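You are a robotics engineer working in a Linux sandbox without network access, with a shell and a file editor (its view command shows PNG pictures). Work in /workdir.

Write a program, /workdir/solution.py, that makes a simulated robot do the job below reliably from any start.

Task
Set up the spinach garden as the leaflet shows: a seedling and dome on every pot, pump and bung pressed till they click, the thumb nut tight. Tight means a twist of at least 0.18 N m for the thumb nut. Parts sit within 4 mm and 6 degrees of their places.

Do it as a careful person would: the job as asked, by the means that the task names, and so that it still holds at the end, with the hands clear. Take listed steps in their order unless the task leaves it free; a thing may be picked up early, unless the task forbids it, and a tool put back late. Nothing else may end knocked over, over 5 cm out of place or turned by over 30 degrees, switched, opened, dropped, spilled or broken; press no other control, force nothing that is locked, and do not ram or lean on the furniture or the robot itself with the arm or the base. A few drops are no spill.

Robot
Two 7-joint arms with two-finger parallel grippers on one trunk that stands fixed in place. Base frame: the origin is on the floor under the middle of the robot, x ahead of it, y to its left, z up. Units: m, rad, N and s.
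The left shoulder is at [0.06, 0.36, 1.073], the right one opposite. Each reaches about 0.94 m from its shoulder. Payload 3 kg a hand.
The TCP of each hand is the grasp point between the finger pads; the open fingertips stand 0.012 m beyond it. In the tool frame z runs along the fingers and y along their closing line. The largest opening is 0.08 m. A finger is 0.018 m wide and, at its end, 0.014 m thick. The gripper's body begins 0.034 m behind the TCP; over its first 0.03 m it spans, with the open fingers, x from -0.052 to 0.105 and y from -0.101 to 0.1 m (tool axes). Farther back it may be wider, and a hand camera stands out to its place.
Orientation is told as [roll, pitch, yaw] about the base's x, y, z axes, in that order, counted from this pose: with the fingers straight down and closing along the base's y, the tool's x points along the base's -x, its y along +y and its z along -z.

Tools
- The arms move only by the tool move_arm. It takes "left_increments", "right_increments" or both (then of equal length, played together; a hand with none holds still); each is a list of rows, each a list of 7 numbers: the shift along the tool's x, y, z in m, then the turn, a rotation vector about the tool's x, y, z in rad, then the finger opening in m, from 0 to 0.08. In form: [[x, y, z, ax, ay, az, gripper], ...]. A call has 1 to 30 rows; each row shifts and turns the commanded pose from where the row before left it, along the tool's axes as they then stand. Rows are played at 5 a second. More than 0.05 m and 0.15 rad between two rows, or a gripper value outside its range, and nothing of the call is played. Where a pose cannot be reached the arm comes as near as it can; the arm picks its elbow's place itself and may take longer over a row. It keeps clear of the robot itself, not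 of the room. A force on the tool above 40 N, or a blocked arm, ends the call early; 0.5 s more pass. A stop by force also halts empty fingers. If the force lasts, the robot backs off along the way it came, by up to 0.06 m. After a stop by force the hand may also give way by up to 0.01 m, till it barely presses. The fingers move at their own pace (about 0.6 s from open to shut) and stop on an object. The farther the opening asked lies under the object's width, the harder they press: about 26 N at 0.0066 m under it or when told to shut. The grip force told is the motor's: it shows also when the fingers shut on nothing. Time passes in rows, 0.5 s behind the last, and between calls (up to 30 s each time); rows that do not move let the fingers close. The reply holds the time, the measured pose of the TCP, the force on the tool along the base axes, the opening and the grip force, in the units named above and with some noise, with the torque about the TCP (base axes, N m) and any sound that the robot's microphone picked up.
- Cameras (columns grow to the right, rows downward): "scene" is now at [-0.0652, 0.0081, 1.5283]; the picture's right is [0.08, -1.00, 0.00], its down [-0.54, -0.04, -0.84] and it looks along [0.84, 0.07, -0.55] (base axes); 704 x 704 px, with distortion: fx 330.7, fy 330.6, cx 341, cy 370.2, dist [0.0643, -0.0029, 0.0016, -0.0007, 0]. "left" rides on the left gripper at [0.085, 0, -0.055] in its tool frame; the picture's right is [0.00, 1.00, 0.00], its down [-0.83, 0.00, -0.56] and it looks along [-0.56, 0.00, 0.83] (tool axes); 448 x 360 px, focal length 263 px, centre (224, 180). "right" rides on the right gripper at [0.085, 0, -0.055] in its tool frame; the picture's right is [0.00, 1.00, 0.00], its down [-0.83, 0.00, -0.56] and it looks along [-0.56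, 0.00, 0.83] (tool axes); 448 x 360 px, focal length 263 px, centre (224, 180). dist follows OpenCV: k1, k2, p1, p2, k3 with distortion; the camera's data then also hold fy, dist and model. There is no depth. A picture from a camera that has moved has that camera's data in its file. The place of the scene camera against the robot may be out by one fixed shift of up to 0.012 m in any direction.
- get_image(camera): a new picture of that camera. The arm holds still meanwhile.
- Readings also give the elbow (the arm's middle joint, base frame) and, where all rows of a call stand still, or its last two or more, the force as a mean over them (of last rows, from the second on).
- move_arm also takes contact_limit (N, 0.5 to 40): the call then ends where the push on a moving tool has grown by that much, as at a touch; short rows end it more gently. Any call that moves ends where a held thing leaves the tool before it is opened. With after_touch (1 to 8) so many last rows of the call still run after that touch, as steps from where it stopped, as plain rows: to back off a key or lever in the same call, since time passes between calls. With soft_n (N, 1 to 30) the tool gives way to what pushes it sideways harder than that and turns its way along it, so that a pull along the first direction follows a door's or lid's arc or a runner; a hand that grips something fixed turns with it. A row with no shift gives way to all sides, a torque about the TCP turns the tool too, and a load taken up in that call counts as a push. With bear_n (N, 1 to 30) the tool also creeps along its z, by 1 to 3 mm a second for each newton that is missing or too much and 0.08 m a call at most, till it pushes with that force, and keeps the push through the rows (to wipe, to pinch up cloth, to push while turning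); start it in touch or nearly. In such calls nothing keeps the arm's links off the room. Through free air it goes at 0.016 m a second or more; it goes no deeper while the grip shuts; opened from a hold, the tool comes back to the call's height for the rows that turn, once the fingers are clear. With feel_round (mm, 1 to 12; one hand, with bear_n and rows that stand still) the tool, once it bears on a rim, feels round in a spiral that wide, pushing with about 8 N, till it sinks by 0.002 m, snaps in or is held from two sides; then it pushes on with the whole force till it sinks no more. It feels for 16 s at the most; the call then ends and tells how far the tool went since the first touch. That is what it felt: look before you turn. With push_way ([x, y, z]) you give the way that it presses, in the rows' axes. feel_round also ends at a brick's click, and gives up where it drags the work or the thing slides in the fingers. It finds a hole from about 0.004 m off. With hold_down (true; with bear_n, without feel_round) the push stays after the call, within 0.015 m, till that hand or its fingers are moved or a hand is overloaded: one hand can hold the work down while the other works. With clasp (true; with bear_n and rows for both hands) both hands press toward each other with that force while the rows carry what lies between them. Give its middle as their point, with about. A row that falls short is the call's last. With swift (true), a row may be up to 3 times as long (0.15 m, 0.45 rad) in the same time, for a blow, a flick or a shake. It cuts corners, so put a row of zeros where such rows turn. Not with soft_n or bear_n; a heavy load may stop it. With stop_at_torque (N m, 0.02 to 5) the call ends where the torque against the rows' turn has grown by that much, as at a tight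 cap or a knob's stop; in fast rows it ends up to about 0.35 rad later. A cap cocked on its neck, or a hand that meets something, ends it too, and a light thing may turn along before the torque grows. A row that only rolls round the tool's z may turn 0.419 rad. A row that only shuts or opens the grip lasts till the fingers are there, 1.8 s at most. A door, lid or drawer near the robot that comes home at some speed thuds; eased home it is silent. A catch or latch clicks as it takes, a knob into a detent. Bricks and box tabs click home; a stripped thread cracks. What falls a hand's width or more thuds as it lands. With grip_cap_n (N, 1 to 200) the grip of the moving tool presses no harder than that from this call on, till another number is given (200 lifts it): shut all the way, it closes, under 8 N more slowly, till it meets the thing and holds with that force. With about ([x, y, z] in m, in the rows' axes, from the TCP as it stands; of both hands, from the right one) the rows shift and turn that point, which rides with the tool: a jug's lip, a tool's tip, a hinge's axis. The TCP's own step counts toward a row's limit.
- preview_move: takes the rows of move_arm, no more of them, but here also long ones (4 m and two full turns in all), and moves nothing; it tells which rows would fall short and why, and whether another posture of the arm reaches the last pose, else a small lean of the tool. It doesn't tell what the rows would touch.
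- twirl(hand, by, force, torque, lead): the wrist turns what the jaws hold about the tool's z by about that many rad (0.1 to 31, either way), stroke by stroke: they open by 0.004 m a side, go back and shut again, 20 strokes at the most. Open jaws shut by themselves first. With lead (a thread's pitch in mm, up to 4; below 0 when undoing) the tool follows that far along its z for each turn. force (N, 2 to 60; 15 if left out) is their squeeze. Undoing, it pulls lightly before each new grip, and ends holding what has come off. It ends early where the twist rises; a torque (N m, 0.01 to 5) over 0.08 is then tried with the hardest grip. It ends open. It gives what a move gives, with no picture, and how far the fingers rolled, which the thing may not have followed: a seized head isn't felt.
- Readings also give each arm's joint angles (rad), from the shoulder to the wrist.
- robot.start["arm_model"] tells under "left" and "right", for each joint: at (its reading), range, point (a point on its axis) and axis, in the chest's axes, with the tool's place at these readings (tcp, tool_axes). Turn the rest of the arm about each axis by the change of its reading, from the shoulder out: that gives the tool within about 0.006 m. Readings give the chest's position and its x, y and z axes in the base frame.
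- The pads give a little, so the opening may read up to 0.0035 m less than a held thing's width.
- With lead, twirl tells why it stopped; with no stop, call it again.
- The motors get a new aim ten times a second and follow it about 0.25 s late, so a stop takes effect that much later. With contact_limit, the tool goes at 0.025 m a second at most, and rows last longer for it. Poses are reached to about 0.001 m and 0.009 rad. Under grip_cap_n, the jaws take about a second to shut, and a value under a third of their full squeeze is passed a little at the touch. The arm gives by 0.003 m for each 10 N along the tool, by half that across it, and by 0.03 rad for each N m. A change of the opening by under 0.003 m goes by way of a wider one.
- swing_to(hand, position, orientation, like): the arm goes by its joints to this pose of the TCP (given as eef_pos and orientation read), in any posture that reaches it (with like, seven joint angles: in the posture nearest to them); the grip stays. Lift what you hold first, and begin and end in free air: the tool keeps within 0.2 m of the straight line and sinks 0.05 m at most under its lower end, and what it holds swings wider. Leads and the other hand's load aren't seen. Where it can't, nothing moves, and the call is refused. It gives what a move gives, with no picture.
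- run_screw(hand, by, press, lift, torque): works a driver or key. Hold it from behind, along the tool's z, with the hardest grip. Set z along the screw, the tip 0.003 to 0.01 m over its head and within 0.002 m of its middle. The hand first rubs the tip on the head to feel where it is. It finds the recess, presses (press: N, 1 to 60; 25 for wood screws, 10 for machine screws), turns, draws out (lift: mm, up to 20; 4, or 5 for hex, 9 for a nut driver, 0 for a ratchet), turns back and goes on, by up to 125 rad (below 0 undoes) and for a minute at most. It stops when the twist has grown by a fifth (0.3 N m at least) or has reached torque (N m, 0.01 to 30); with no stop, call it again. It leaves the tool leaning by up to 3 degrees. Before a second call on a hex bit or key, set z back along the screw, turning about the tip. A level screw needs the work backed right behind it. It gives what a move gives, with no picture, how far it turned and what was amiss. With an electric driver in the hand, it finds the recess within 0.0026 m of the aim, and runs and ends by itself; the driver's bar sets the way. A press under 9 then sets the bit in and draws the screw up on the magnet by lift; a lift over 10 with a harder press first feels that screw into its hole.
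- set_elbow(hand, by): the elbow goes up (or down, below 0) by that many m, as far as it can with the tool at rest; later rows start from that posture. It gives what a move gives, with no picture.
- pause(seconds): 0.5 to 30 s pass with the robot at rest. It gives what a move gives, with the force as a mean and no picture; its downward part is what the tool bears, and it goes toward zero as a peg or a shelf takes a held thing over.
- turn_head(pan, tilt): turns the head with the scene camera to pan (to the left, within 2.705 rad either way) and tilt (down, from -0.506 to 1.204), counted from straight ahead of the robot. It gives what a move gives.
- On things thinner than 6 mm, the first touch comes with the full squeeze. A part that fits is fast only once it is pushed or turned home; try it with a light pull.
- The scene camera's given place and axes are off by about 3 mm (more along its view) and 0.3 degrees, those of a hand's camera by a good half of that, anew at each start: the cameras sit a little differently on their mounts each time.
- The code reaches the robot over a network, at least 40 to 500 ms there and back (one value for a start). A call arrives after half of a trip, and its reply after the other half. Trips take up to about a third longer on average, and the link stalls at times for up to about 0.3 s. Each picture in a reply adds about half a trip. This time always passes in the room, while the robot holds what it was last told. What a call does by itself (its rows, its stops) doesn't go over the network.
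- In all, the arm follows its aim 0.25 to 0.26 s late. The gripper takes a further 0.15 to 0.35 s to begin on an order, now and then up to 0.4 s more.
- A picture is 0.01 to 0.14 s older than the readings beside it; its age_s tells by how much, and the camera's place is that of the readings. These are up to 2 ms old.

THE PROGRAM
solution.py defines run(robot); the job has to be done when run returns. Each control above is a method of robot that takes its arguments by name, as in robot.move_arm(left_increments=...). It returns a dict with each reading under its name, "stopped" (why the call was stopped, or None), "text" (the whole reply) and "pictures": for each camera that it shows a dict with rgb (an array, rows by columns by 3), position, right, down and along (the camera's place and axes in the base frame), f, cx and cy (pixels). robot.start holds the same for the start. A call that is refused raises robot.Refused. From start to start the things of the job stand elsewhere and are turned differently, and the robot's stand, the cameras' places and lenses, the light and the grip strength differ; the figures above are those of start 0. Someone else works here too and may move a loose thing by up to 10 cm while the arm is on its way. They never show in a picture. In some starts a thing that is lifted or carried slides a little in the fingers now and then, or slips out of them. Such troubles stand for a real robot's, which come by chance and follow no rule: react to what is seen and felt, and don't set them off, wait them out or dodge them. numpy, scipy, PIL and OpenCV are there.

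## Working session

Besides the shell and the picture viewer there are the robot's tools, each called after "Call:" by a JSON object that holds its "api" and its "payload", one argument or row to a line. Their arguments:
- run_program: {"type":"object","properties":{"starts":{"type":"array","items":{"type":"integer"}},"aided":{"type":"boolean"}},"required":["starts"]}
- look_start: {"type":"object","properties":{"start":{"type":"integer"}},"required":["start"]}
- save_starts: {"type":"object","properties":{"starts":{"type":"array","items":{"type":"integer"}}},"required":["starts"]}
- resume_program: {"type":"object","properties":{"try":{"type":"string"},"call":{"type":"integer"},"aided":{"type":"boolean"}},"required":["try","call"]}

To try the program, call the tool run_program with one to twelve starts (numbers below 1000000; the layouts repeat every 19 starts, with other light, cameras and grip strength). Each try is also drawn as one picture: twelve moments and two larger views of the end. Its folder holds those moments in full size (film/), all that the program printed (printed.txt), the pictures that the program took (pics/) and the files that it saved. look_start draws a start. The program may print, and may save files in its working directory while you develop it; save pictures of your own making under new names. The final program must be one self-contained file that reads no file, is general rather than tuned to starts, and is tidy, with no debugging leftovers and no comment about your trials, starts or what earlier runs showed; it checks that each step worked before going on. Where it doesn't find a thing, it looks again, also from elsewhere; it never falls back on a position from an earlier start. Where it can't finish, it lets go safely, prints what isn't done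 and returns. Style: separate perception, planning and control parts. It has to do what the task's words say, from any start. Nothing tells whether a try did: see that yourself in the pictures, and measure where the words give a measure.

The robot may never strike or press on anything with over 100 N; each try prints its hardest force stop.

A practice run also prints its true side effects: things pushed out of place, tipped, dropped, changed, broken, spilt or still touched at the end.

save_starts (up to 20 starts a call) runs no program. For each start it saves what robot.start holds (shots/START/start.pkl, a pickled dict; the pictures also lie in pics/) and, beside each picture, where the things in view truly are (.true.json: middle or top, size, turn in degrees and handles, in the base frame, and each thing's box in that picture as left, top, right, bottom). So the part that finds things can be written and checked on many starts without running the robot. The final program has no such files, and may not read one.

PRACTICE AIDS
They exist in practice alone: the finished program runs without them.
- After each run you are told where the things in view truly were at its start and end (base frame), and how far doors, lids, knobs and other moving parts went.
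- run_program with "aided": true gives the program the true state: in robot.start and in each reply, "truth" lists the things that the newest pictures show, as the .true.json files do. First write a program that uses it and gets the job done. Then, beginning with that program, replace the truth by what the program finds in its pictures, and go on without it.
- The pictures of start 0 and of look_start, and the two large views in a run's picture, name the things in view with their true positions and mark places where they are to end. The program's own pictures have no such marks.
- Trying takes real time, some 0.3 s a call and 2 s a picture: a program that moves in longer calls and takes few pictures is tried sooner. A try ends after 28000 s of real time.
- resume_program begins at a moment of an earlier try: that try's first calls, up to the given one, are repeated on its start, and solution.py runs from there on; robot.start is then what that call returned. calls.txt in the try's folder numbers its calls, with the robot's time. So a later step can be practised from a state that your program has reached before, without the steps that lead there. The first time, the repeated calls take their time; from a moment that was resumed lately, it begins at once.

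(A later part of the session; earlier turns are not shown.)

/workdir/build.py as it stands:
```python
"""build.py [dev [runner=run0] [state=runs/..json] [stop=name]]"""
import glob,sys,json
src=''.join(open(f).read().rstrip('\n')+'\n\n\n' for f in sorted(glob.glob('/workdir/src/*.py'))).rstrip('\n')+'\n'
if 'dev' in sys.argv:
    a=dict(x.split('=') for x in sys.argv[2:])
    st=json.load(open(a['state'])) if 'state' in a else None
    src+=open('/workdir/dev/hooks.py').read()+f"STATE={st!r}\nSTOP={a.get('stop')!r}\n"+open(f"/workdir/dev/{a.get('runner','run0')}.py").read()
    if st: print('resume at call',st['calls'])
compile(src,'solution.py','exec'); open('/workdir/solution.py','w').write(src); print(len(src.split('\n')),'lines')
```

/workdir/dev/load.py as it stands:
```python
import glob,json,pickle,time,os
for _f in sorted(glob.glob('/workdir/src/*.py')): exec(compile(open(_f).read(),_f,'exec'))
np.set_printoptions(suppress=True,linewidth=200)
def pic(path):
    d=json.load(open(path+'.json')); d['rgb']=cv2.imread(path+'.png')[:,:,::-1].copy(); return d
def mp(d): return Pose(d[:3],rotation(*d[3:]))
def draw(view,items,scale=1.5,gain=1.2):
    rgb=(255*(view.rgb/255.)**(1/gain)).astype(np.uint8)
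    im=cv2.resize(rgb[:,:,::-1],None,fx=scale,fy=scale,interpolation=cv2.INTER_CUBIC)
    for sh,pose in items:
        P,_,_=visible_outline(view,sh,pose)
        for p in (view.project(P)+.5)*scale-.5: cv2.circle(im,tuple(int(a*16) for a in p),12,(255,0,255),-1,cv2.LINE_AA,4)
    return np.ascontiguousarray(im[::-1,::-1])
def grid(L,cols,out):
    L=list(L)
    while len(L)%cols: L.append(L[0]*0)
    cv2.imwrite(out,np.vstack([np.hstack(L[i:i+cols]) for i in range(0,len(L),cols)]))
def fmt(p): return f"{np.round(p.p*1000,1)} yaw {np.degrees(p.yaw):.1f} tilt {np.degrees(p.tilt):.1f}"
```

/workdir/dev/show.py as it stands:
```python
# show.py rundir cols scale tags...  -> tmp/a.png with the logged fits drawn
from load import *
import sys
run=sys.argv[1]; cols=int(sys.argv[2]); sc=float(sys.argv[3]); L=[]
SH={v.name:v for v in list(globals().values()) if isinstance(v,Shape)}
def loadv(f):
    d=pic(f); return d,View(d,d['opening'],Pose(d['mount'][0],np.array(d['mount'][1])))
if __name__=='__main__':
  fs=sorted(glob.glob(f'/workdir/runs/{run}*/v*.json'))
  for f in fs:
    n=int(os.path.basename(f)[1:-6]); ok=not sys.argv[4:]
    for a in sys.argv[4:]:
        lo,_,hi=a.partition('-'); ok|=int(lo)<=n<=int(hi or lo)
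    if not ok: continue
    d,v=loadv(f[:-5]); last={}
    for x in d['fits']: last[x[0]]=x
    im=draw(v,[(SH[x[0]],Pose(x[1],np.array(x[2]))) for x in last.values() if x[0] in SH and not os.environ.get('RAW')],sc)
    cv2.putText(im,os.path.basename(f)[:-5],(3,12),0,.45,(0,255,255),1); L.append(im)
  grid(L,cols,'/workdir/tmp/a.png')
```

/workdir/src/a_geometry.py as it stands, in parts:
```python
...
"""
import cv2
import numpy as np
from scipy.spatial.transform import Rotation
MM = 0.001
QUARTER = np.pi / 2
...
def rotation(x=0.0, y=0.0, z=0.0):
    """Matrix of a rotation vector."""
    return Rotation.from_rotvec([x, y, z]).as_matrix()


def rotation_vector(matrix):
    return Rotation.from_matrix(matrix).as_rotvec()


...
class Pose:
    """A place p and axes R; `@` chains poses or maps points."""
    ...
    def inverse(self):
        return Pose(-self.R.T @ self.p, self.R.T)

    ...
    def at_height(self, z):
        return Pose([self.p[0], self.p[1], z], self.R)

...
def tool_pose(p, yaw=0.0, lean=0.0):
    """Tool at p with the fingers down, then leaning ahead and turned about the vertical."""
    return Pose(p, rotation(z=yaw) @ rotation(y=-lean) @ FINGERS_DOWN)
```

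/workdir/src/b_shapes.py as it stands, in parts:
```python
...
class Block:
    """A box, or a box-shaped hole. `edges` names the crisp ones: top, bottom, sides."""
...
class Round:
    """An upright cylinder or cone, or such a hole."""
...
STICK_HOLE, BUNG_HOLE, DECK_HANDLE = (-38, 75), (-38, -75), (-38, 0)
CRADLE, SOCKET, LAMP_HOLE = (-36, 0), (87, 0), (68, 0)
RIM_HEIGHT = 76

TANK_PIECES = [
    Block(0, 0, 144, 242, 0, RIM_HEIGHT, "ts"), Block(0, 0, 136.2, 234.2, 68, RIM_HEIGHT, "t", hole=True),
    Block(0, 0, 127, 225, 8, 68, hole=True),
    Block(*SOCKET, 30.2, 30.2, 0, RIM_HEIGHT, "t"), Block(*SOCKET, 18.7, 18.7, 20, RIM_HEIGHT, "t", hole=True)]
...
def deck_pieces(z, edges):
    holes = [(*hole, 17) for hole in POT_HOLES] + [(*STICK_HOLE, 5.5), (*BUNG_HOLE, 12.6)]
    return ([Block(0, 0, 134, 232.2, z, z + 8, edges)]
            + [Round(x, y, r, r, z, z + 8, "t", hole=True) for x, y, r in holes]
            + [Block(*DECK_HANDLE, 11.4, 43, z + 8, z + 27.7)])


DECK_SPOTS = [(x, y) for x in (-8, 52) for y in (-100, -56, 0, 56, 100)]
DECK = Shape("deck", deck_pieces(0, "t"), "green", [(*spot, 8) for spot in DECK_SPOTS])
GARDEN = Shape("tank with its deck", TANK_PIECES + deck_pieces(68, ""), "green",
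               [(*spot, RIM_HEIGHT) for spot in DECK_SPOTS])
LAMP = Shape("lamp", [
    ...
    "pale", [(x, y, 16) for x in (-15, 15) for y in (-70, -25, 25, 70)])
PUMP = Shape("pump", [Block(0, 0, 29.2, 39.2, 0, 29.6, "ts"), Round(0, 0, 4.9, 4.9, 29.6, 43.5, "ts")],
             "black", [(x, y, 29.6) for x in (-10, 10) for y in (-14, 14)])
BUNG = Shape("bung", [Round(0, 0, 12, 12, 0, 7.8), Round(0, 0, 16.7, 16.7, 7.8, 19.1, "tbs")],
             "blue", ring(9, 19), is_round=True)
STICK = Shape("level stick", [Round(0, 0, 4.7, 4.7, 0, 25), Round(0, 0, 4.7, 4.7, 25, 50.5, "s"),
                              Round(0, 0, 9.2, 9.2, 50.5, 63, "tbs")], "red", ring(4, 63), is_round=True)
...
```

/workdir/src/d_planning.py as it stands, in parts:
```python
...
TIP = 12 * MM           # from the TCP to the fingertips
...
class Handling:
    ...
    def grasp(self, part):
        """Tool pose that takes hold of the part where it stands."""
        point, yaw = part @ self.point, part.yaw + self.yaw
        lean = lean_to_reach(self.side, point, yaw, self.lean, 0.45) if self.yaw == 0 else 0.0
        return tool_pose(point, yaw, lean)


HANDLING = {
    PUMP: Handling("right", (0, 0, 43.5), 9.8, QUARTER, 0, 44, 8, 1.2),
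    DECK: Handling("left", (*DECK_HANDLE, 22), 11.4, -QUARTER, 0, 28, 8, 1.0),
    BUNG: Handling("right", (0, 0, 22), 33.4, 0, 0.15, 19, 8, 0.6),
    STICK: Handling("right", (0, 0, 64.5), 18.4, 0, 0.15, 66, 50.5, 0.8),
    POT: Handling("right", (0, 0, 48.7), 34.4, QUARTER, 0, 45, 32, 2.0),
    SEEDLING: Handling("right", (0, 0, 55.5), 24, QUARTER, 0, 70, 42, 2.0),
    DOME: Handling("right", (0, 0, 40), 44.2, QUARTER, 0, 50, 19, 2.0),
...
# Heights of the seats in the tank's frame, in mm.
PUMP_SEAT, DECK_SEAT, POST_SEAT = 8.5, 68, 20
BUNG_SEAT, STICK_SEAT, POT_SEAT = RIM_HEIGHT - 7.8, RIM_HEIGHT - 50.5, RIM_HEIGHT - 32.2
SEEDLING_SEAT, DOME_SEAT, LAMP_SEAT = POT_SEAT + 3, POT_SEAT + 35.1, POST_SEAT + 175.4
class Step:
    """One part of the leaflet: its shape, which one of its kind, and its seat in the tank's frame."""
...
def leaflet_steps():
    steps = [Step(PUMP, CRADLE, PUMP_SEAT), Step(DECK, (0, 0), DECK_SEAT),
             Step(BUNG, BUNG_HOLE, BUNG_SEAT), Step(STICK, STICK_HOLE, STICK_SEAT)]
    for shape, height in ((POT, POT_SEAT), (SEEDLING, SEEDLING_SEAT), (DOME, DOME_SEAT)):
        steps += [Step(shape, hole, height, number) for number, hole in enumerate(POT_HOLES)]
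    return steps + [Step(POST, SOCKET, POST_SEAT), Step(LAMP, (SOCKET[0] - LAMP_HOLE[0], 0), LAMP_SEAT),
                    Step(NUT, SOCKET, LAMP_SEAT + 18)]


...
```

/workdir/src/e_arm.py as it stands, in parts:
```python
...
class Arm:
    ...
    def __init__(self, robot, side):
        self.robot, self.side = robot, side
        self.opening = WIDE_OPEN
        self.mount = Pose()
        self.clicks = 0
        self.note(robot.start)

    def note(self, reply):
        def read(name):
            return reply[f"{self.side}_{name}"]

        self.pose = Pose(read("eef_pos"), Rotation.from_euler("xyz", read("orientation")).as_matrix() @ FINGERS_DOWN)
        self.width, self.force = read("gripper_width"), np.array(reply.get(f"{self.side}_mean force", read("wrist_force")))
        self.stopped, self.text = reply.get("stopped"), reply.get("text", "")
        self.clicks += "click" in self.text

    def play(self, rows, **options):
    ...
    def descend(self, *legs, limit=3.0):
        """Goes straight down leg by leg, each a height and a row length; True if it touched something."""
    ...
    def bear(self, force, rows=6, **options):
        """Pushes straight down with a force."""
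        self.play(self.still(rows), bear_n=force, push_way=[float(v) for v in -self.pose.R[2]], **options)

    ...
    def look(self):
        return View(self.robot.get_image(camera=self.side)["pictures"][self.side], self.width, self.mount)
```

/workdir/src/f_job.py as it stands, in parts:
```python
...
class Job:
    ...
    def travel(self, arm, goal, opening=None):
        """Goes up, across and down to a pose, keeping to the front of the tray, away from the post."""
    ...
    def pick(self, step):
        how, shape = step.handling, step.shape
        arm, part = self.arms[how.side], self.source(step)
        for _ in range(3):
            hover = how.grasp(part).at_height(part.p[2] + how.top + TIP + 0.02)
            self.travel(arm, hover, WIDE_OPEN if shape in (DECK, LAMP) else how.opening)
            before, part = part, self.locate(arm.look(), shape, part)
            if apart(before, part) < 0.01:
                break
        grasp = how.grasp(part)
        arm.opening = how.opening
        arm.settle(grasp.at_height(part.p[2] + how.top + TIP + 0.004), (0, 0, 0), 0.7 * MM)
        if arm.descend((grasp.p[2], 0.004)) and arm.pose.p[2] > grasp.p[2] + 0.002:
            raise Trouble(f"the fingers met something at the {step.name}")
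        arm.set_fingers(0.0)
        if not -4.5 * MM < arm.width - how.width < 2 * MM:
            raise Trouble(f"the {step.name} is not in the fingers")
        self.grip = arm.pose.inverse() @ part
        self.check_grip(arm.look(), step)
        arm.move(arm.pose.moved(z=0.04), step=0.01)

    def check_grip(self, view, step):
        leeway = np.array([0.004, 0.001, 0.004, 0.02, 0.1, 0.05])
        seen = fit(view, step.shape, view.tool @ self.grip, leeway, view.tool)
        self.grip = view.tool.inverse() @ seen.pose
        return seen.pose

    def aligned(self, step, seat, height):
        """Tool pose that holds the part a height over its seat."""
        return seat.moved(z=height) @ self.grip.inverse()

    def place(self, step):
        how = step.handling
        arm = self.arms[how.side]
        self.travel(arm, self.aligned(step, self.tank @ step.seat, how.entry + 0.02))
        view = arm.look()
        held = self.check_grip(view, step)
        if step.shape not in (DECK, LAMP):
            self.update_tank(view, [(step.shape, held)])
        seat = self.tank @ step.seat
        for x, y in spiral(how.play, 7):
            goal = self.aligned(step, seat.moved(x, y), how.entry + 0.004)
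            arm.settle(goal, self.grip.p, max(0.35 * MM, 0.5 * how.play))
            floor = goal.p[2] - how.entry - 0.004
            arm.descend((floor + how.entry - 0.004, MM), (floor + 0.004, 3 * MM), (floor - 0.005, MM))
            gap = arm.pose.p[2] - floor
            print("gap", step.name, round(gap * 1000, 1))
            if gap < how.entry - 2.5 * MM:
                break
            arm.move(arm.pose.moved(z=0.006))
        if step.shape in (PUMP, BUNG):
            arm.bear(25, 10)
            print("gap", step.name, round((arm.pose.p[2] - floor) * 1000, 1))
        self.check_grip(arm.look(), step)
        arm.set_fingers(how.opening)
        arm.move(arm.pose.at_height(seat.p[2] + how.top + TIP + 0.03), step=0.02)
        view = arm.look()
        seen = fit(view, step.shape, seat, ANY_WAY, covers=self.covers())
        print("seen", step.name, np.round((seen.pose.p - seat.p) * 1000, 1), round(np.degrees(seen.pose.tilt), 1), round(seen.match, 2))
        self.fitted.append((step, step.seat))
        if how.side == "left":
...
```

```bash
cd /workdir && cut -c1-260 $(ls -d runs/* | tail -1)/printed.txt | head -12
```

```text
{'stopped': "stopped in row 15 (right hand): the force on the tool changed by as much as was asked; the commanded pose now lies on the row's line, as far along as the tool got", 'time': 48.2, 'head pan, tilt': [0.082, 0.578], 'heard': 'snap', 'stopped in row 1
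pull
  #1 t49.9 r 4  p[601.5, 20.9, 792.2] o[0.017, 0.032, 1.546] F[0.22, -0.26, -2.7] M[0.05, -0.06, -0.01] w9.2/26.1 ey-0.23 
  #2 t51.5 r 4  p[601.7, 20.9, 792.5] o[0.021, 0.031, 1.546] F[1.0, 0.53, -4.89] M[0.0, -0.04, 0.01] w9.2/26.1 ey-0.23 
  #3 t53.2 r 4  p[601.8, 20.4, 793.7] o[0.021, 0.033, 1.546] F[1.27, 0.14, -5.45] M[0.01, 0.01, 0.0] w9.2/25.9 ey-0.22 
  #4 t54.8 r 4  p[601.4, 21.1, 796.4] o[0.019, 0.033, 1.546] F[-0.24, -0.08, -1.11] M[0.02, 0.0, 0.0] w9.2/25.6 ey-0.22 ['heard: pop']
  #5 t56.5 r 4  p[601.2, 21.2, 795.2] o[0.019, 0.033, 1.546] F[0.41, -0.22, -0.71] M[-0.01, 0.01, 0.04] w9.2/26.3 ey-0.23 
  #6 t58.2 r 4  p[601.2, 21.2, 795.2] o[0.019, 0.033, 1.546] F[-0.15, -0.4, -0.56] M[0.01, -0.04, -0.02] w9.2/26.5 ey-0.23 
  #7 t59.9 r 4  p[601.4, 20.9, 794.0] o[0.019, 0.033, 1.546] F[-0.05, -0.05, -0.81] M[-0.02, 0.0, -0.01] w9.2/26.4 ey-0.23 
  #8 t61.5 r 4  p[601.2, 21.2, 793.4] o[0.019, 0.033, 1.546] F[-0.09, -0.23, 0.77] M[-0.03, -0.01, 0.02] w9.2/26.1 ey-0.23 
press
  #9 t63.2 r 4  p[600.9, 20.8, 792.3] o[0.017, 0.033, 1.546] F[-1.37, -0.8, 2.59] M[-0.01, -0.12, -0.02] w9.2/26.0 ey-0.23 ['heard: snap']
```

```bash
cd /workdir && cut -c1-260 runs/009_start0/printed.txt | sed -n 12,30p; head -1 runs/009_start0/printed.txt; ls runs/009_start0 runs/009_start0/film
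```

```text
  #9 t63.2 r 4  p[600.9, 20.8, 792.3] o[0.017, 0.033, 1.546] F[-1.37, -0.8, 2.59] M[-0.01, -0.12, -0.02] w9.2/26.0 ey-0.23 ['heard: snap']
  #10 t64.8 r 4  p[600.9, 20.8, 792.3] o[0.017, 0.033, 1.546] F[-1.5, -1.21, 4.7] M[-0.03, -0.03, 0.02] w9.2/25.9 ey-0.23 
  #11 t66.5 r 4  p[600.9, 20.8, 792.3] o[0.017, 0.033, 1.546] F[-2.44, -1.84, 6.84] M[-0.07, -0.03, -0.02] w9.2/25.9 ey-0.23 
  #12 t68.1 r 4  p[600.9, 20.8, 792.3] o[0.017, 0.033, 1.546] F[-3.12, -2.4, 8.68] M[-0.06, -0.01, -0.02] w9.2/25.5 ey-0.23 
  #13 t69.8 r 4  p[601.0, 20.8, 792.3] o[0.017, 0.033, 1.546] F[-4.14, -3.05, 10.51] M[-0.07, 0.0, -0.01] w9.2/26.4 ey-0.23 
  #14 t71.4 r 4  p[601.0, 20.9, 792.3] o[0.017, 0.033, 1.546] F[-4.77, -3.82, 12.56] M[-0.04, 0.03, -0.02] w9.2/26.0 ey-0.22 
  #15 t73.1 r 4  p[601.0, 20.9, 792.2] o[0.017, 0.033, 1.546] F[-5.23, -3.72, 12.81] M[-0.09, 0.01, -0.04] w9.2/25.7 ey-0.23 
  #16 t74.7 r 4  p[601.0, 20.9, 792.2] o[0.017, 0.033, 1.545] F[-5.64, -4.31, 14.68] M[-0.05, 0.07, -0.03] w9.2/25.8 ey-0.23 
  #17 t76.3 r 4  p[601.0, 20.9, 792.2] o[0.017, 0.033, 1.545] F[-6.14, -4.5, 14.84] M[-0.09, 0.01, -0.03] w9.2/26.1 ey-0.23 
  #18 t78.0 r 4  p[601.0, 20.9, 792.2] o[0.017, 0.033, 1.545] F[-5.25, -3.85, 12.79] M[-0.06, -0.01, -0.01] w9.2/25.9 ey-0.23 
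  #19 t79.6 r 4  p[601.0, 21.0, 792.2] o[0.017, 0.033, 1.545] F[-4.45, -3.17, 10.75] M[-0.07, -0.02, -0.02] w9.2/25.8 ey-0.23 
  #20 t81.3 r 4  p[601.0, 21.0, 792.2] o[0.017, 0.033, 1.545] F[-3.47, -2.77, 8.65] M[-0.06, -0.06, -0.01] w9.2/25.7 ey-0.23 
  #21 t82.9 r 4  p[601.0, 21.0, 792.2] o[0.017, 0.033, 1.546] F[-2.01, 0.24, 6.37] M[-0.03, -0.06, -0.03] w9.2/25.6 ey-0.23 
  #22 t84.6 r 4  p[601.0, 21.0, 792.2] o[0.017, 0.033, 1.546] F[-1.17, -0.84, 2.96] M[-0.06, -0.11, 0.0] w9.2/26.1 ey-0.23 
  #23 t86.2 r 4  p[601.0, 21.0, 792.2] o[0.017, 0.033, 1.546] F[-1.09, -0.21, 2.75] M[0.0, -0.08, 0.01] w9.2/25.8 ey-0.23 
  #24 t87.9 r 4  p[601.0, 21.0, 792.2] o[0.017, 0.033, 1.546] F[-0.13, -0.06, 0.21] M[0.0, -0.05, -0.01] w9.2/26.2 ey-0.23 
pull
  #25 t89.5 r 4  p[601.0, 21.0, 792.7] o[0.024, 0.033, 1.546] F[0.35, 0.09, -3.22] M[0.04, -0.13, 0.04] w9.2/25.9 ey-0.23 
  #26 t91.2 r 4  p[601.1, 21.1, 793.2] o[0.026, 0.033, 1.546] F[0.68, 0.46, -4.85] M[0.01, -0.04, 0.04] w9.2/25.6 ey-0.23 
{'stopped': "stopped in row 15 (right hand): the force on the tool changed by as much as was asked; the commanded pose now lies on the row's line, as far along as the tool got", 'time': 48.2, 'head pan, tilt': [0.082, 0.578], 'heard': 'snap', 'stopped in row 15 (right hand)': "the force on the tool changed by as much as was asked; the commanded pose now lies on the row's line, as far along as the tool got"}
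runs/009_start0:
calls.txt
film
film.png
printed.txt
solution.py

runs/009_start0/film:
00_44s.png
01_50s.png
02_56s.png
03_61s.png
04_68s.png
05_75s.png
06_88s.png
07_95s.png
08_101s.png
09_108s.png
10_115s.png
11_120s.png
```

```bash
cd /workdir
python3 - <<'E'
s=open('src/b_shapes.py').read()
s=s.replace('Block(0, 0, 29.2, 39.2, 0, 29.6, "ts"), Round(0, 0, 4.9, 4.9, 29.6, 43.5, "ts")','Block(0, 0, 29.2, 39.2, 0, 29.8, "tbs"), Round(0, 0, 4.9, 4.9, 29.8, 43.5, "ts")')
open('src/b_shapes.py','w').write(s)
s=open('src/d_planning.py').read()
s=s.replace("(0, 0, 43.5), 9.8, QUARTER, 0,","(0, 0, 43.5), 9.8, 0, 0,").replace("8.5, 68, 20","9, 68, 20")
s=s.replace('''        return tool_pose(point, yaw, lean)

''','''        return tool_pose(point, yaw, lean)

    def gripped(self, tool, part):
        """The part's pose in the tool frame once the pads have centred and squared it."""
        grip = tool.inverse() @ part
        across = grip.R @ rotation(z=self.yaw) @ (0, 1, 0)
        R = rotation(*np.cross(across, (0, 1, 0))) @ grip.R
        return Pose((grip @ self.point) * (1, 0, 1) - R @ self.point, R)

''',1)
open('src/d_planning.py','w').write(s)
s=open('src/e_arm.py').read()
s=s.replace("        self.clicks = 0\n","        self.clicked = False\n")
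s=s.replace('''        self.clicks += "click" in self.text\n''','''        for sound in re.findall("snap|click|pop", str(reply.get("heard"))):
            self.clicked = sound != "pop"
''')
open('src/e_arm.py','w').write(s)
s=open('src/a_geometry.py').read()
s=s.replace("import cv2\n","import re\n\nimport cv2\n")
open('src/a_geometry.py','w').write(s)
s=open('src/f_job.py').read()
s=s.replace('''        self.grip = arm.pose.inverse() @ part
        self.check_grip(arm.look(), step)
''','''        self.grip = how.gripped(arm.pose, part)
        self.check_grip(arm.look(), step)
''')
s=s.replace('''        self.grip = view.tool.inverse() @ seen.pose
        return seen.pose
''','''        known = view.tool @ self.grip
        print("    in hand", step.name, np.round(view.tool.R.T @ (seen.pose @ step.handling.point - known @ step.handling.point) * 1000, 1), np.round(np.degrees(view.tool.R.T @ rotation_vector(seen.pose.R @ known.R.T)), 1))
        return known
''')
s=s.replace('''        self.travel(arm, self.aligned(step, self.tank @ step.seat, how.entry + 0.02))
''','''        self.travel(arm, self.aligned(step, self.tank @ step.seat, 0.08 if step.shape is PUMP else how.entry + 0.02))
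''')
s=s.replace("            arm.bear(25, 10)\n","            arm.descend((floor - 0.012, MM), limit=15)\n")
open('src/f_job.py','w').write(s)
E
python3 build.py dev state=runs/007_start0/state_pump.json "stop=seedling 2"
```

```text
resume at call 8
955 lines
```

Call:
{"api": "resume_program", "payload": {
  "try": "007_start0",
  "call": 8
}}

```text
start 0: the program ran to its end; ended at 97 s after 40 calls; force stops 0; side effects: gd gauge is still touched; picture: runs/010_start0/film.png
truly, at the start (base frame, m): garden tank middle [0.835, 0.024, 0.778], turned -96.0 degrees; planting deck middle [0.667, 0.342, 0.77], turned -95.0 degrees; net pot middle [0.609, -0.169, 0.77], turned -91.0 degrees; spinach seedling middle [0.676, -0.17, 0.781], turned -91.0 degrees; seedling dome middle [0.744, -0.171, 0.773], turned -91.0 degrees; net pot middle [0.608, -0.236, 0.77], turned -91.0 degrees; spinach seedling middle [0.675, -0.238, 0.781], turned -91.0 degrees; seedling dome middle [0.743, -0.239, 0.773], turned -91.0 degrees; net pot middle [0.606, -0.304, 0.77], turned -91.0 degrees; spinach seedling middle [0.673, -0.306, 0.781], turned -91.0 degrees; seedling dome middle [0.741, -0.307, 0.773], turned -91.0 degrees; net pot middle [0.605, -0.372, 0.77], turned -91.0 degrees; spinach seedling middle [0.672, -0.374, 0.781], turned -91.0 degrees; seedling dome middle [0.74, -0.375, 0.773], turned -91.0 degrees; level stick middle [0.812, -0.172, 0.781], turned -91.0 degrees; lamp post middle [0.877, -0.275, 0.85], turned -91.0 degrees
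truly, at the end (base frame, m): garden tank middle [0.652, 0.02, 0.778], turned -92.0 degrees; planting deck middle [0.637, 0.02, 0.82], turned -92.0 degrees; net pot middle [0.609, -0.169, 0.77], turned -91.0 degrees; spinach seedling middle [0.676, -0.17, 0.781], turned -91.0 degrees; seedling dome middle [0.744, -0.171, 0.773], turned -91.0 degrees; net pot middle [0.608, -0.236, 0.77], turned -91.0 degrees; spinach seedling middle [0.675, -0.238, 0.781], turned -91.0 degrees; seedling dome middle [0.743, -0.239, 0.773], turned -91.0 degrees; net pot middle [0.606, -0.304, 0.77], turned -91.0 degrees; spinach seedling middle [0.673, -0.306, 0.781], turned -91.0 degrees; seedling dome middle [0.741, -0.307, 0.773], turned -91.0 degrees; net pot middle [0.605, -0.372, 0.77], turned -91.0 degrees; spinach seedling middle [0.672, -0.374, 0.781], turned -91.0 degrees; seedling dome middle [0.74, -0.375, 0.773], turned -91.0 degrees; level stick middle [0.812, -0.171, 0.781], turned -91.0 degrees; lamp post middle [0.877, -0.275, 0.85], turned -91.0 degrees
d deck [ 0.2 -0.  -0.2] [-0.1 -0.1 -0.1]
  #36 t73.7 l 3  p[599.6, 21.6, 841.2] o[0.002, -0.002, -1.597] F[-0.03, 0.35, -1.87] M[0.01, 0.03, 0.01] w11.9/25.8 ey0.26 
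  #37 t75.1 l 3  p[599.4, 21.6, 842.1] o[-0.002, 0.007, -1.597] F[0.31, -0.15, -1.57] M[0.01, 0.06, 0.03] w11.9/26.2 ey0.26 
  #38 t79.8 l 18 {'contact_limit': 3.0} p[599.5, 21.6, 828.0] o[0.0, 0.003, -1.597] F[-1.1, 0.6, -1.3] M[-0.16, -0.04, -0.03] w11.9/26.3 ey0.26 ["stopped in row 18 (left hand): the force on the tool changed by as much as was asked; the commanded pose now lies on the row's line, as far along as the tool got"]
gap deck -2.1
  #39 look v039l tool-reading [0.16 0.18 0.07] [-0.2  0.5 -1.1]
    fit deck: [637.6  20.5 806.2] y-1.5 t0.0 d[-0.   0.2  0.3] m0.91 v0.49
    in hand deck [ 0.2 -0.  -0.2] [-0.  -0.2 -0.1]
  #40 t81.6 l 1  p[599.6, 21.6, 828.0] o[0.0, 0.003, -1.597] F[0.11, 0.12, 0.13] M[-0.02, -0.01, 0.0] w25.8/0.1 ey0.26 
  #41 t83.1 l 3  p[600.1, 21.8, 878.1] o[0.0, 0.003, -1.597] F[-0.1, 0.7, 0.1] M[0.0, 0.01, 0.01] w25.8/0.1 ey0.27 
  #42 look v042l tool-reading [-0.09 -0.1   0.14] [ 0.   0.5 -0.5]
    fit deck: [637.4  20.4 806.4] y-1.5 t0.1 d[ 0.3  0.3 -1.6] m0.96 v0.67
seen deck [ 0.3  0.3 -1.6] 0.1 0.96
  #43 t87.9 l 17  p[616.8, 341.2, 962.0] o[0.003, 0.0, -0.004] F[-0.11, 0.26, -0.19] M[0.0, -0.01, 0.02] w25.8/0.1 ey0.35 
== bung (after call 43)
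  #44 t91.9 r 14  p[809.5, -239.4, 798.5] o[-0.002, -0.15, -0.019] F[0.78, 0.02, -0.43] M[0.0, -0.01, -0.01] w47.2/0.0 ey-0.31 
  #45 look v045r tool-reading [-0.01  0.28 -0.25] [-0.1  1.9 -0.5]
    search r6 0.1s bung: [ 810.5 -239.6  748. ] y-1.0 t0.0 d[1.1 0.8 0. ] m0.68 v1.00
  #46 t93.9 r 3  p[811.3, -240.1, 783.0] o[-0.002, -0.15, -0.019] F[0.05, 0.32, -0.07] M[0.0, 0.0, 0.0] w47.2/0.1 ey-0.31 
  #47 t95.4 r 3  p[810.2, -239.6, 783.0] o[0.004, -0.15, -0.012] F[0.05, 0.01, -0.38] M[0.02, 0.0, -0.01] w47.2/0.1 ey-0.31 
  #48 t96.8 r 4 {'contact_limit': 3.0} p[810.1, -239.3, 779.8] o[0.005, -0.15, -0.012] F[-0.3, -0.5, -0.3] M[0.01, 0.01, 0.0] w47.2/0.0 ey-0.31 ["stopped in row 3 (right hand): the force on the tool changed by as much as was asked; the commanded pose now lies on the row's line, as far along as the tool got"]
Traceback (most recent call last):
  File "solution.py", line 953, in run
    job.pick(step); job.place(step)
    ~~~~~~~~^^^^^^
  File "solution.py", line 805, in pick
    raise Trouble(f"the fingers met something at the {step.name}")
<run_path>.Trouble: the fingers met something at the bung
```

```bash
cd /workdir && cut -c1-200 $(ls -d runs/* | tail -1)/printed.txt | grep -v look | head -150
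```

```text
== pump (after call 8)
  #9 t25.0 r 16  p[807.6, -376.0, 824.6] o[0.002, 0.0, -0.015] F[0.06, 0.08, -0.27] M[-0.02, 0.01, -0.02] w23.8/0.0 ey-0.37 
    search r6 0.1s pump: [ 808.2 -375.5  748. ] y-0.5 t0.0 d[ 1.1  0.8 -0. ] m0.85 v1.00
  #11 t27.1 r 3  p[808.1, -375.9, 807.9] o[0.002, 0.0, -0.015] F[0.29, 0.12, -0.03] M[0.02, -0.02, 0.04] w23.8/0.1 ey-0.37 
  #12 t28.9 r 5 {'contact_limit': 3.0} p[807.7, -375.5, 791.5] o[0.002, 0.0, -0.015] F[-0.2, -0.2, 0.2] M[-0.01, 0.02, 0.03] w23.8/0.1 ey-0.37 
  #13 t30.4 r 1  p[807.6, -375.6, 791.0] o[0.002, 0.0, -0.007] F[0.17, 0.03, 0.02] M[-0.03, -0.02, 0.03] w9.3/26.2 ey-0.37 
    fit pump: [ 808.4 -375.7  747.7] y-0.6 t0.7 d[ 0.3 -0.1  0.3] m0.90 v0.57
    in hand pump [-0.9  0.  -0.3] [0.1 0.8 0.1]
  #15 t32.8 r 5  p[808.0, -375.7, 830.7] o[0.002, 0.0, -0.007] F[-0.4, -0.4, -0.8] M[0.02, 0.04, 0.02] w9.3/26.1 ey-0.37 
  #16 t37.8 r 21  p[600.8, 22.4, 871.1] o[-0.002, 0.002, -0.028] F[0.08, -0.11, -0.75] M[0.01, -0.01, 0.01] w9.3/25.9 ey-0.23 
    fit pump: [601.2  22.4 829. ] y-2.2 t0.0 d[-0.  -0.   1.2] m0.95 v0.56
    in hand pump [-0.1 -0.1 -1.2] [-0.1  0.2  0.5]
    search r6 0.2s tank: [637.1  20.1 740. ] y-1.6 t0.0 d[ 0.4 -0.3 -0. ] m0.92 v0.67
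  #18 t40.6 r 6  p[601.3, 21.8, 803.4] o[-0.002, 0.002, -0.028] F[0.11, 0.07, -0.95] M[0.0, -0.01, 0.01] w9.3/26.4 ey-0.22 
  #19 t42.1 r 3  p[600.1, 20.9, 804.4] o[0.0, -0.007, -0.028] F[-0.02, -0.08, -0.75] M[-0.01, -0.01, 0.04] w9.3/26.4 ey-0.22 
  #20 t46.4 r 19 {'contact_limit': 3.0} p[600.7, 21.3, 791.1] o[0.0, -0.007, -0.028] F[0.1, 0.8, -0.4] M[0.02, 0.01, -0.03] w9.3/25.7 ey-0.22 ['heard: snap', "stopped in row 17 (right hand): the force
gap pump -0.9
  #21 t49.2 r 12 {'contact_limit': 15} p[600.8, 21.3, 791.1] o[0.0, -0.009, -0.028] F[-0.5, -0.9, -0.4] M[-0.02, -0.02, 0.01] w9.3/25.6 ey-0.22 ["stopped in row 10 (right hand): the force on the tool 
gap pump -0.9
    fit pump: [598.7  21.5 749.9] y-0.7 t1.4 d[-2.7  0.3  2.2] m0.23 v0.56
    in hand pump [ 1.3  0.2 -2.2] [ 0.   1.8 -1. ]
  #23 t51.2 r 1  p[600.8, 21.3, 791.1] o[0.0, -0.007, -0.028] F[-0.09, -0.04, 0.07] M[-0.02, 0.03, 0.01] w24.1/0.1 ey-0.22 
  #24 t52.7 r 3  p[600.2, 21.6, 834.1] o[0.0, -0.007, -0.028] F[-0.7, -0.8, 0.6] M[-0.02, -0.01, 0.01] w24.1/0.0 ey-0.23 
    fit pump: [603.8  20.9 748.4] y-1.9 t4.3 d[ 2.7 -0.2 -0.6] m0.45 v1.00
seen pump [ 2.7 -0.2 -0.6] 4.3 0.45
  #26 t57.3 r 16  p[606.3, -271.0, 990.0] o[0.0, 0.005, -0.004] F[-0.05, -0.14, 0.27] M[0.05, -0.04, 0.03] w24.1/0.1 ey-0.34 
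== deck (after call 26)
  #27 t59.7 l 8  p[627.0, 346.0, 815.2] o[0.0, 0.002, -1.641] F[0.28, -0.14, -0.51] M[-0.03, -0.02, -0.02] w80.0/0.1 ey0.37 
    search r6 0.1s deck: [667.3 342.6 756. ] y-4.6 t0.0 d[1.1 0.3 0. ] m0.92 v0.70
  #29 t61.8 l 3  p[629.8, 345.5, 800.2] o[0.0, 0.002, -1.656] F[0.4, 0.09, -0.18] M[0.03, 0.02, 0.01] w24.8/0.1 ey0.37 
  #30 t63.8 l 6 {'contact_limit': 3.0} p[630.8, 346.0, 777.9] o[-0.002, 0.002, -1.656] F[0.5, -0.8, 0.4] M[0.01, -0.04, -0.01] w24.8/0.0 ey0.37 
  #31 t65.3 l 1  p[630.9, 346.0, 778.1] o[-0.002, 0.002, -1.656] F[0.11, -0.12, 0.21] M[0.07, 0.01, -0.02] w11.9/26.0 ey0.37 
    fit deck: [668.6 342.6 756.4] y-4.7 t0.0 d[0.  0.2 0.5] m0.95 v0.49
    in hand deck [ 0.1 -0.  -0.4] [-0.1  0.  -0.2]
  #33 t67.6 l 5  p[630.9, 345.4, 817.6] o[-0.004, 0.002, -1.657] F[0.2, -0.3, -1.5] M[-0.02, 0.03, -0.01] w11.9/25.7 ey0.37 
  #34 t71.7 l 16  p[598.8, 22.2, 859.1] o[0.002, -0.002, -1.597] F[-0.09, -0.36, -2.05] M[0.0, 0.06, 0.03] w11.9/26.2 ey0.27 
    fit deck: [636.5  21.  837.3] y-1.4 t0.0 d[-0.   0.3  0.3] m0.88 v0.49
    in hand deck [ 0.2 -0.  -0.2] [-0.1 -0.1 -0.1]
  #36 t73.7 l 3  p[599.6, 21.6, 841.2] o[0.002, -0.002, -1.597] F[-0.03, 0.35, -1.87] M[0.01, 0.03, 0.01] w11.9/25.8 ey0.26 
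  #37 t75.1 l 3  p[599.4, 21.6, 842.1] o[-0.002, 0.007, -1.597] F[0.31, -0.15, -1.57] M[0.01, 0.06, 0.03] w11.9/26.2 ey0.26 
  #38 t79.8 l 18 {'contact_limit': 3.0} p[599.5, 21.6, 828.0] o[0.0, 0.003, -1.597] F[-1.1, 0.6, -1.3] M[-0.16, -0.04, -0.03] w11.9/26.3 ey0.26 ["stopped in row 18 (left hand): the force on the tool c
gap deck -2.1
    fit deck: [637.6  20.5 806.2] y-1.5 t0.0 d[-0.   0.2  0.3] m0.91 v0.49
    in hand deck [ 0.2 -0.  -0.2] [-0.  -0.2 -0.1]
  #40 t81.6 l 1  p[599.6, 21.6, 828.0] o[0.0, 0.003, -1.597] F[0.11, 0.12, 0.13] M[-0.02, -0.01, 0.0] w25.8/0.1 ey0.26 
  #41 t83.1 l 3  p[600.1, 21.8, 878.1] o[0.0, 0.003, -1.597] F[-0.1, 0.7, 0.1] M[0.0, 0.01, 0.01] w25.8/0.1 ey0.27 
    fit deck: [637.4  20.4 806.4] y-1.5 t0.1 d[ 0.3  0.3 -1.6] m0.96 v0.67
seen deck [ 0.3  0.3 -1.6] 0.1 0.96
  #43 t87.9 l 17  p[616.8, 341.2, 962.0] o[0.003, 0.0, -0.004] F[-0.11, 0.26, -0.19] M[0.0, -0.01, 0.02] w25.8/0.1 ey0.35 
== bung (after call 43)
  #44 t91.9 r 14  p[809.5, -239.4, 798.5] o[-0.002, -0.15, -0.019] F[0.78, 0.02, -0.43] M[0.0, -0.01, -0.01] w47.2/0.0 ey-0.31 
    search r6 0.1s bung: [ 810.5 -239.6  748. ] y-1.0 t0.0 d[1.1 0.8 0. ] m0.68 v1.00
  #46 t93.9 r 3  p[811.3, -240.1, 783.0] o[-0.002, -0.15, -0.019] F[0.05, 0.32, -0.07] M[0.0, 0.0, 0.0] w47.2/0.1 ey-0.31 
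  #47 t95.4 r 3  p[810.2, -239.6, 783.0] o[0.004, -0.15, -0.012] F[0.05, 0.01, -0.38] M[0.02, 0.0, -0.01] w47.2/0.1 ey-0.31 
  #48 t96.8 r 4 {'contact_limit': 3.0} p[810.1, -239.3, 779.8] o[0.005, -0.15, -0.012] F[-0.3, -0.5, -0.3] M[0.01, 0.01, 0.0] w47.2/0.0 ey-0.31 ["stopped in row 3 (right hand): the force on the tool c
Traceback (most recent call last):
  File "solution.py", line 953, in run
    job.pick(step); job.place(step)
    ~~~~~~~~^^^^^^
  File "solution.py", line 805, in pick
    raise Trouble(f"the fingers met something at the {step.name}")
<run_path>.Trouble: the fingers met something at the bung
```

```bash
cd /workdir/dev; python3 show.py 010 4 1.0
```

```text
(no output)
```

View /workdir/tmp/a.png

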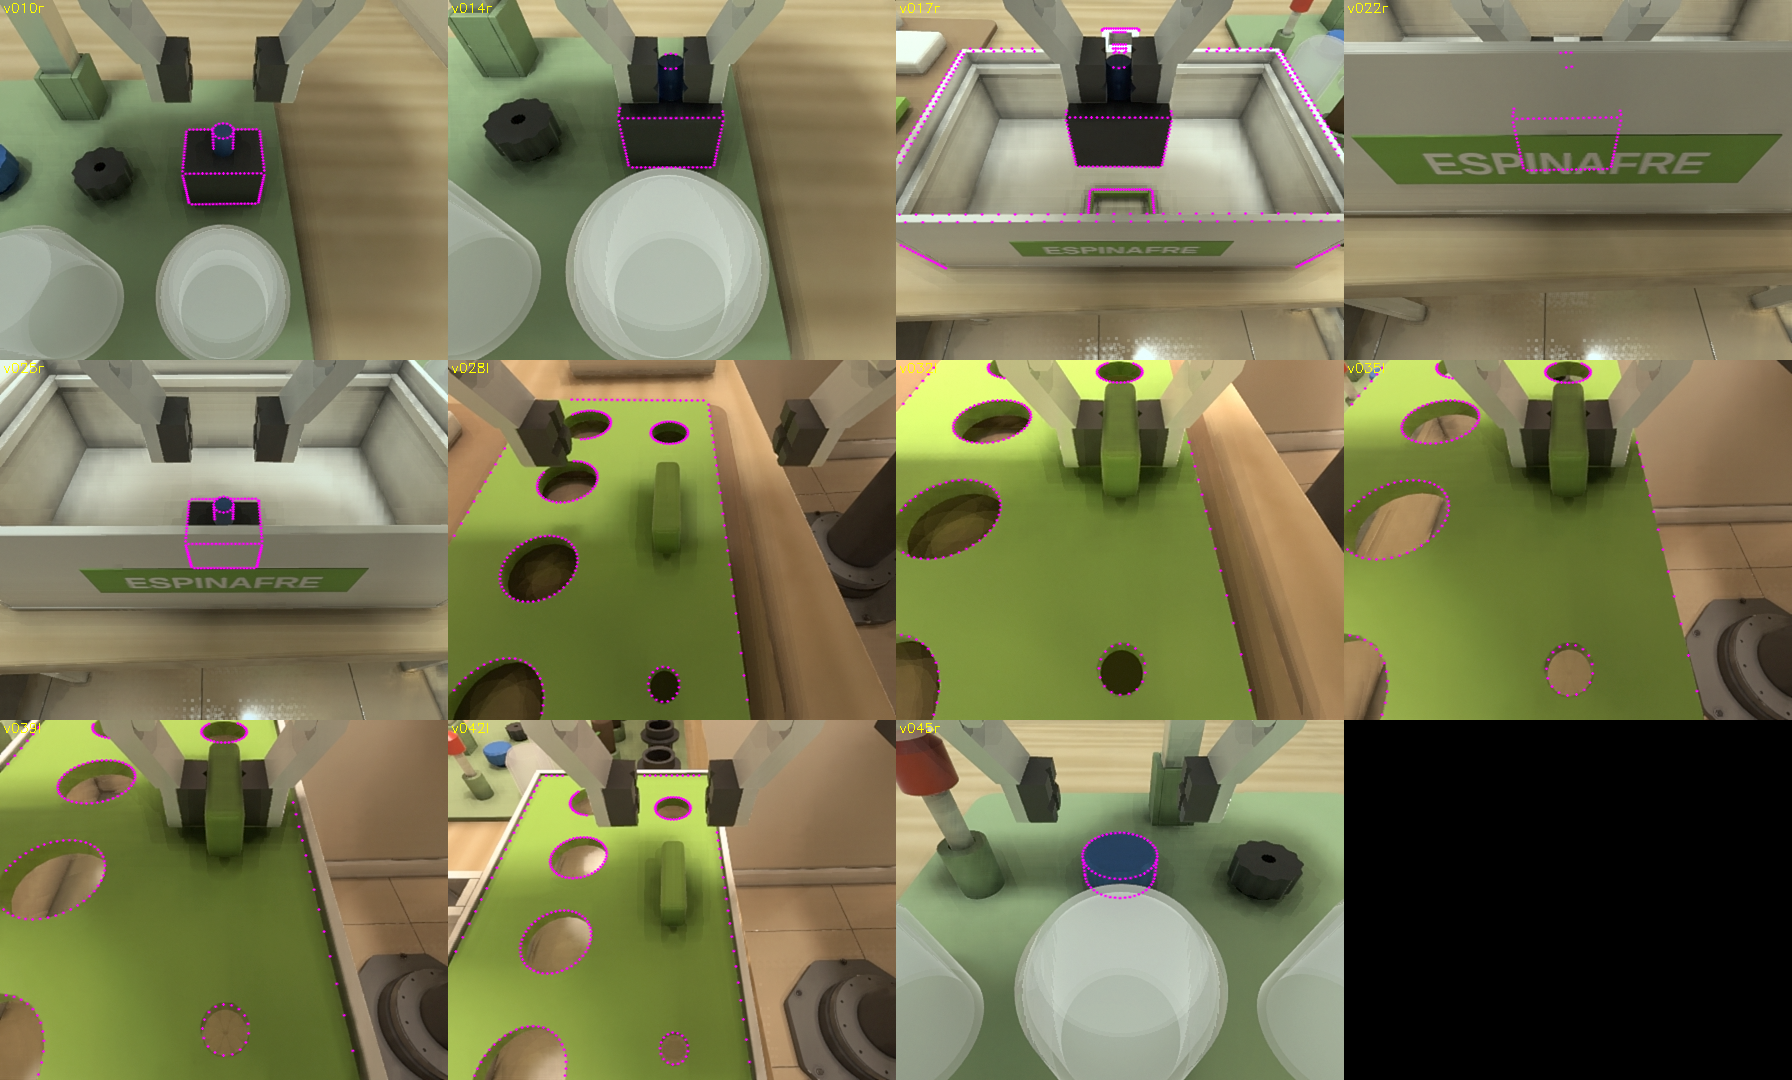

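```bash
cd /workdir && python3 - <<'E'
s=open('src/b_shapes.py').read()
s=s.replace("RIM_HEIGHT = 76\n","RIM_HEIGHT, LEDGE_HEIGHT, DECK_TOP = 76, 66, 74\n")
s=s.replace("136.2, 234.2, 68, RIM_HEIGHT","136.2, 234.2, LEDGE_HEIGHT, RIM_HEIGHT").replace("Block(0, 0, 127, 225, 8, 68, hole=True)","Block(0, 0, 127, 225, 8, LEDGE_HEIGHT, hole=True)")
s=s.replace('deck_pieces(68, "")','deck_pieces(LEDGE_HEIGHT, "")').replace("[(*spot, RIM_HEIGHT) for spot in DECK_SPOTS]","[(*spot, DECK_TOP) for spot in DECK_SPOTS]")
open('src/b_shapes.py','w').write(s)
s=open('src/d_planning.py').read()
s=s.replace("9, 68, 20","8, LEDGE_HEIGHT, 20").replace("RIM_HEIGHT - 7.8, RIM_HEIGHT - 50.5, RIM_HEIGHT - 32.2","DECK_TOP - 7.8, DECK_TOP - 50.5, DECK_TOP - 32.2")
s=s.replace("Step(BUNG, BUNG_HOLE, BUNG_SEAT), Step(STICK, STICK_HOLE, STICK_SEAT)","Step(STICK, STICK_HOLE, STICK_SEAT), Step(BUNG, BUNG_HOLE, BUNG_SEAT)")
s=s.replace("-QUARTER, 0, 28, 8, 1.0","-QUARTER, 0, 28, 10, 1.0")
open('src/d_planning.py','w').write(s)
s=open('src/f_job.py').read()
s=s.replace("hover = how.grasp(part).at_height(part.p[2] + how.top + TIP + 0.02)","hover = how.grasp(part).at_height(part.p[2] + max(how.top, 0.045) + TIP + 0.02)")
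open('src/f_job.py','w').write(s)
import json
st=json.load(open('runs/010_start0/state_bung.json')); st['fitted'][1][1]['P'][0][2]=.066; json.dump(st,open('tmp/st.json','w'))
E
python3 build.py dev state=tmp/st.json "stop=post"
```

```text
resume at call 43
955 lines
```

Call:
{"api": "resume_program", "payload": {
  "try": "010_start0",
  "call": 43
}}

```text
start 0: the program ran to its end; ended at 547 s after 251 calls; force stops 0; side effects: none; picture: runs/011_start0/film.png
truly, at the start (base frame, m): garden tank middle [0.835, 0.024, 0.778], turned -96.0 degrees; planting deck middle [0.667, 0.342, 0.77], turned -95.0 degrees; net pot middle [0.609, -0.169, 0.77], turned -91.0 degrees; spinach seedling middle [0.676, -0.17, 0.781], turned -91.0 degrees; seedling dome middle [0.744, -0.171, 0.773], turned -91.0 degrees; net pot middle [0.608, -0.236, 0.77], turned -91.0 degrees; spinach seedling middle [0.675, -0.238, 0.781], turned -91.0 degrees; seedling dome middle [0.743, -0.239, 0.773], turned -91.0 degrees; net pot middle [0.606, -0.304, 0.77], turned -91.0 degrees; spinach seedling middle [0.673, -0.306, 0.781], turned -91.0 degrees; seedling dome middle [0.741, -0.307, 0.773], turned -91.0 degrees; net pot middle [0.605, -0.372, 0.77], turned -91.0 degrees; spinach seedling middle [0.672, -0.374, 0.781], turned -91.0 degrees; seedling dome middle [0.74, -0.375, 0.773], turned -91.0 degrees; level stick middle [0.812, -0.172, 0.781], turned -91.0 degrees; lamp post middle [0.877, -0.275, 0.85], turned -91.0 degrees
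truly, at the end (base frame, m): garden tank middle [0.653, 0.02, 0.778], turned -91.0 degrees; planting deck middle [0.638, 0.02, 0.82], turned -91.0 degrees; net pot middle [0.656, -0.065, 0.804], turned -92.0 degrees; spinach seedling middle [0.657, -0.064, 0.819], turned -91.0 degrees; seedling dome middle [0.658, -0.008, 0.842], turned -91.0 degrees; net pot middle [0.657, -0.008, 0.804], turned -92.0 degrees; spinach seedling middle [0.657, -0.008, 0.819], turned -92.0 degrees; seedling dome middle [0.659, 0.047, 0.842], turned -92.0 degrees; net pot middle [0.659, 0.048, 0.804], turned -91.0 degrees; spinach seedling middle [0.658, 0.048, 0.819], turned -91.0 degrees; seedling dome middle [0.759, -0.375, 0.773], turned -91.0 degrees; net pot middle [0.66, 0.104, 0.804], turned -92.0 degrees; spinach seedling middle [0.66, 0.104, 0.819], turned -91.0 degrees; seedling dome middle [0.66, 0.105, 0.842], turned -92.0 degrees; level stick middle [0.602, 0.096, 0.797], turned -87.0 degrees; lamp post middle [0.877, -0.275, 0.85], turned -91.0 degrees
  0.1  1.2] [-0.  -0.9 -0. ]
  #284 t528.8 r 5  p[743.8, -170.9, 828.4] o[-0.002, -0.005, 1.55] F[-0.2, -0.1, -0.8] M[-0.03, 0.01, -0.01] w40.8/25.7 ey-0.33 
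  #285 t532.2 r 13  p[655.7, -9.0, 896.6] o[-0.002, -0.005, 1.548] F[0.02, -0.17, -0.29] M[0.0, 0.01, 0.04] w40.8/25.0 ey-0.27 
  #286 look v286r tool-reading [-0.06  0.13 -0.42] [-0.5  0.9 -0.4]
    fit dome: [655.7  -5.5 854.8] y-1.3 t1.9 d[-0.   3.5 -0.9] m0.53 v0.82
    in hand dome 3 [-2.1  0.   0.9] [-0.1 -2.  -0. ]
    search r6 0.3s tank with its deck: [637.5  19.4 740. ] y-1.4 t0.0 d[ 0.1 -0.6 -0. ] m0.88 v0.34
  #287 t534.5 r 3  p[656.7, -8.6, 881.2] o[-0.002, -0.005, 1.54] F[0.13, -0.05, -0.27] M[0.0, 0.02, -0.01] w40.8/26.1 ey-0.27 
  #288 t539.2 r 23 {'contact_limit': 3.0} p[658.0, -8.5, 857.4] o[-0.002, -0.005, 1.54] F[0.1, 0.0, -0.3] M[0.03, 0.01, -0.01] w40.8/26.2 ey-0.27 ["stopped in row 19 (right hand): the force on the tool changed by as much as was asked; the commanded pose now lies on the row's line, as far along as the tool got"]
gap dome 3 -0.0
  #289 look v289r tool-reading [-0.06  0.01 -0.32] [-0.4  1.  -0.6]
    fit dome: [658.   -4.9 815.4] y-1.8 t0.4 d[-0.   3.7 -1.1] m0.66 v0.80
    in hand dome 3 [-3.3  0.1  1.2] [-0.1 -0.6 -0. ]
  #290 t541.2 r 1  p[658.1, -8.4, 857.5] o[-0.002, -0.005, 1.54] F[0.05, -0.05, -0.07] M[0.01, 0.01, -0.03] w58.4/0.1 ey-0.27 
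  #291 t542.7 r 3  p[658.4, -8.4, 909.2] o[-0.003, -0.005, 1.54] F[-0.9, 1.0, 0.7] M[0.0, 0.0, 0.0] w58.4/0.1 ey-0.27 
  #292 look v292r tool-reading [-0.11  0.2  -0.73] [-0.6  1.8 -1.1]
    fit dome: [658.   -8.9 816.9] y-1.4 t0.5 d[1.3 0.2 0. ] m0.90 v1.00
seen dome 3 [1.3 0.2 0. ] 0.5 0.9
== dome 4 (after call 292)
  #293 t546.7 r 13  p[742.4, -171.7, 828.2] o[0.005, -0.004, 1.555] F[0.31, -0.09, -0.29] M[-0.01, 0.04, -0.03] w58.4/0.0 ey-0.32 
  #294 look v294r tool-reading [ 0.01  0.23 -0.1 ] [-1.6  1.3 -1.3]
    search r6 0.1s dome: [ 736.8 -164.9  748. ] y-1.0 t0.0 d[-5.8  6.3 -0. ] m0.12 v1.00
    search r110 0.1s dome: [677.  -70.5 748. ] y-1.0 t0.0 d[-65.7 100.7   0. ] m0.58 v0.51
Traceback (most recent call last):
  File "solution.py", line 953, in run
    job.pick(step); job.place(step)
    ~~~~~~~~^^^^^^
  File "solution.py", line 798, in pick
    before, part = part, self.locate(arm.look(), shape, part)
                         ~~~~~~~~~~~^^^^^^^^^^^^^^^^^^^^^^^^^
  File "solution.py", line 745, in locate
    raise Trouble(f"the {shape.name} is not to be seen")
<run_path>.Trouble: the dome is not to be seen
```

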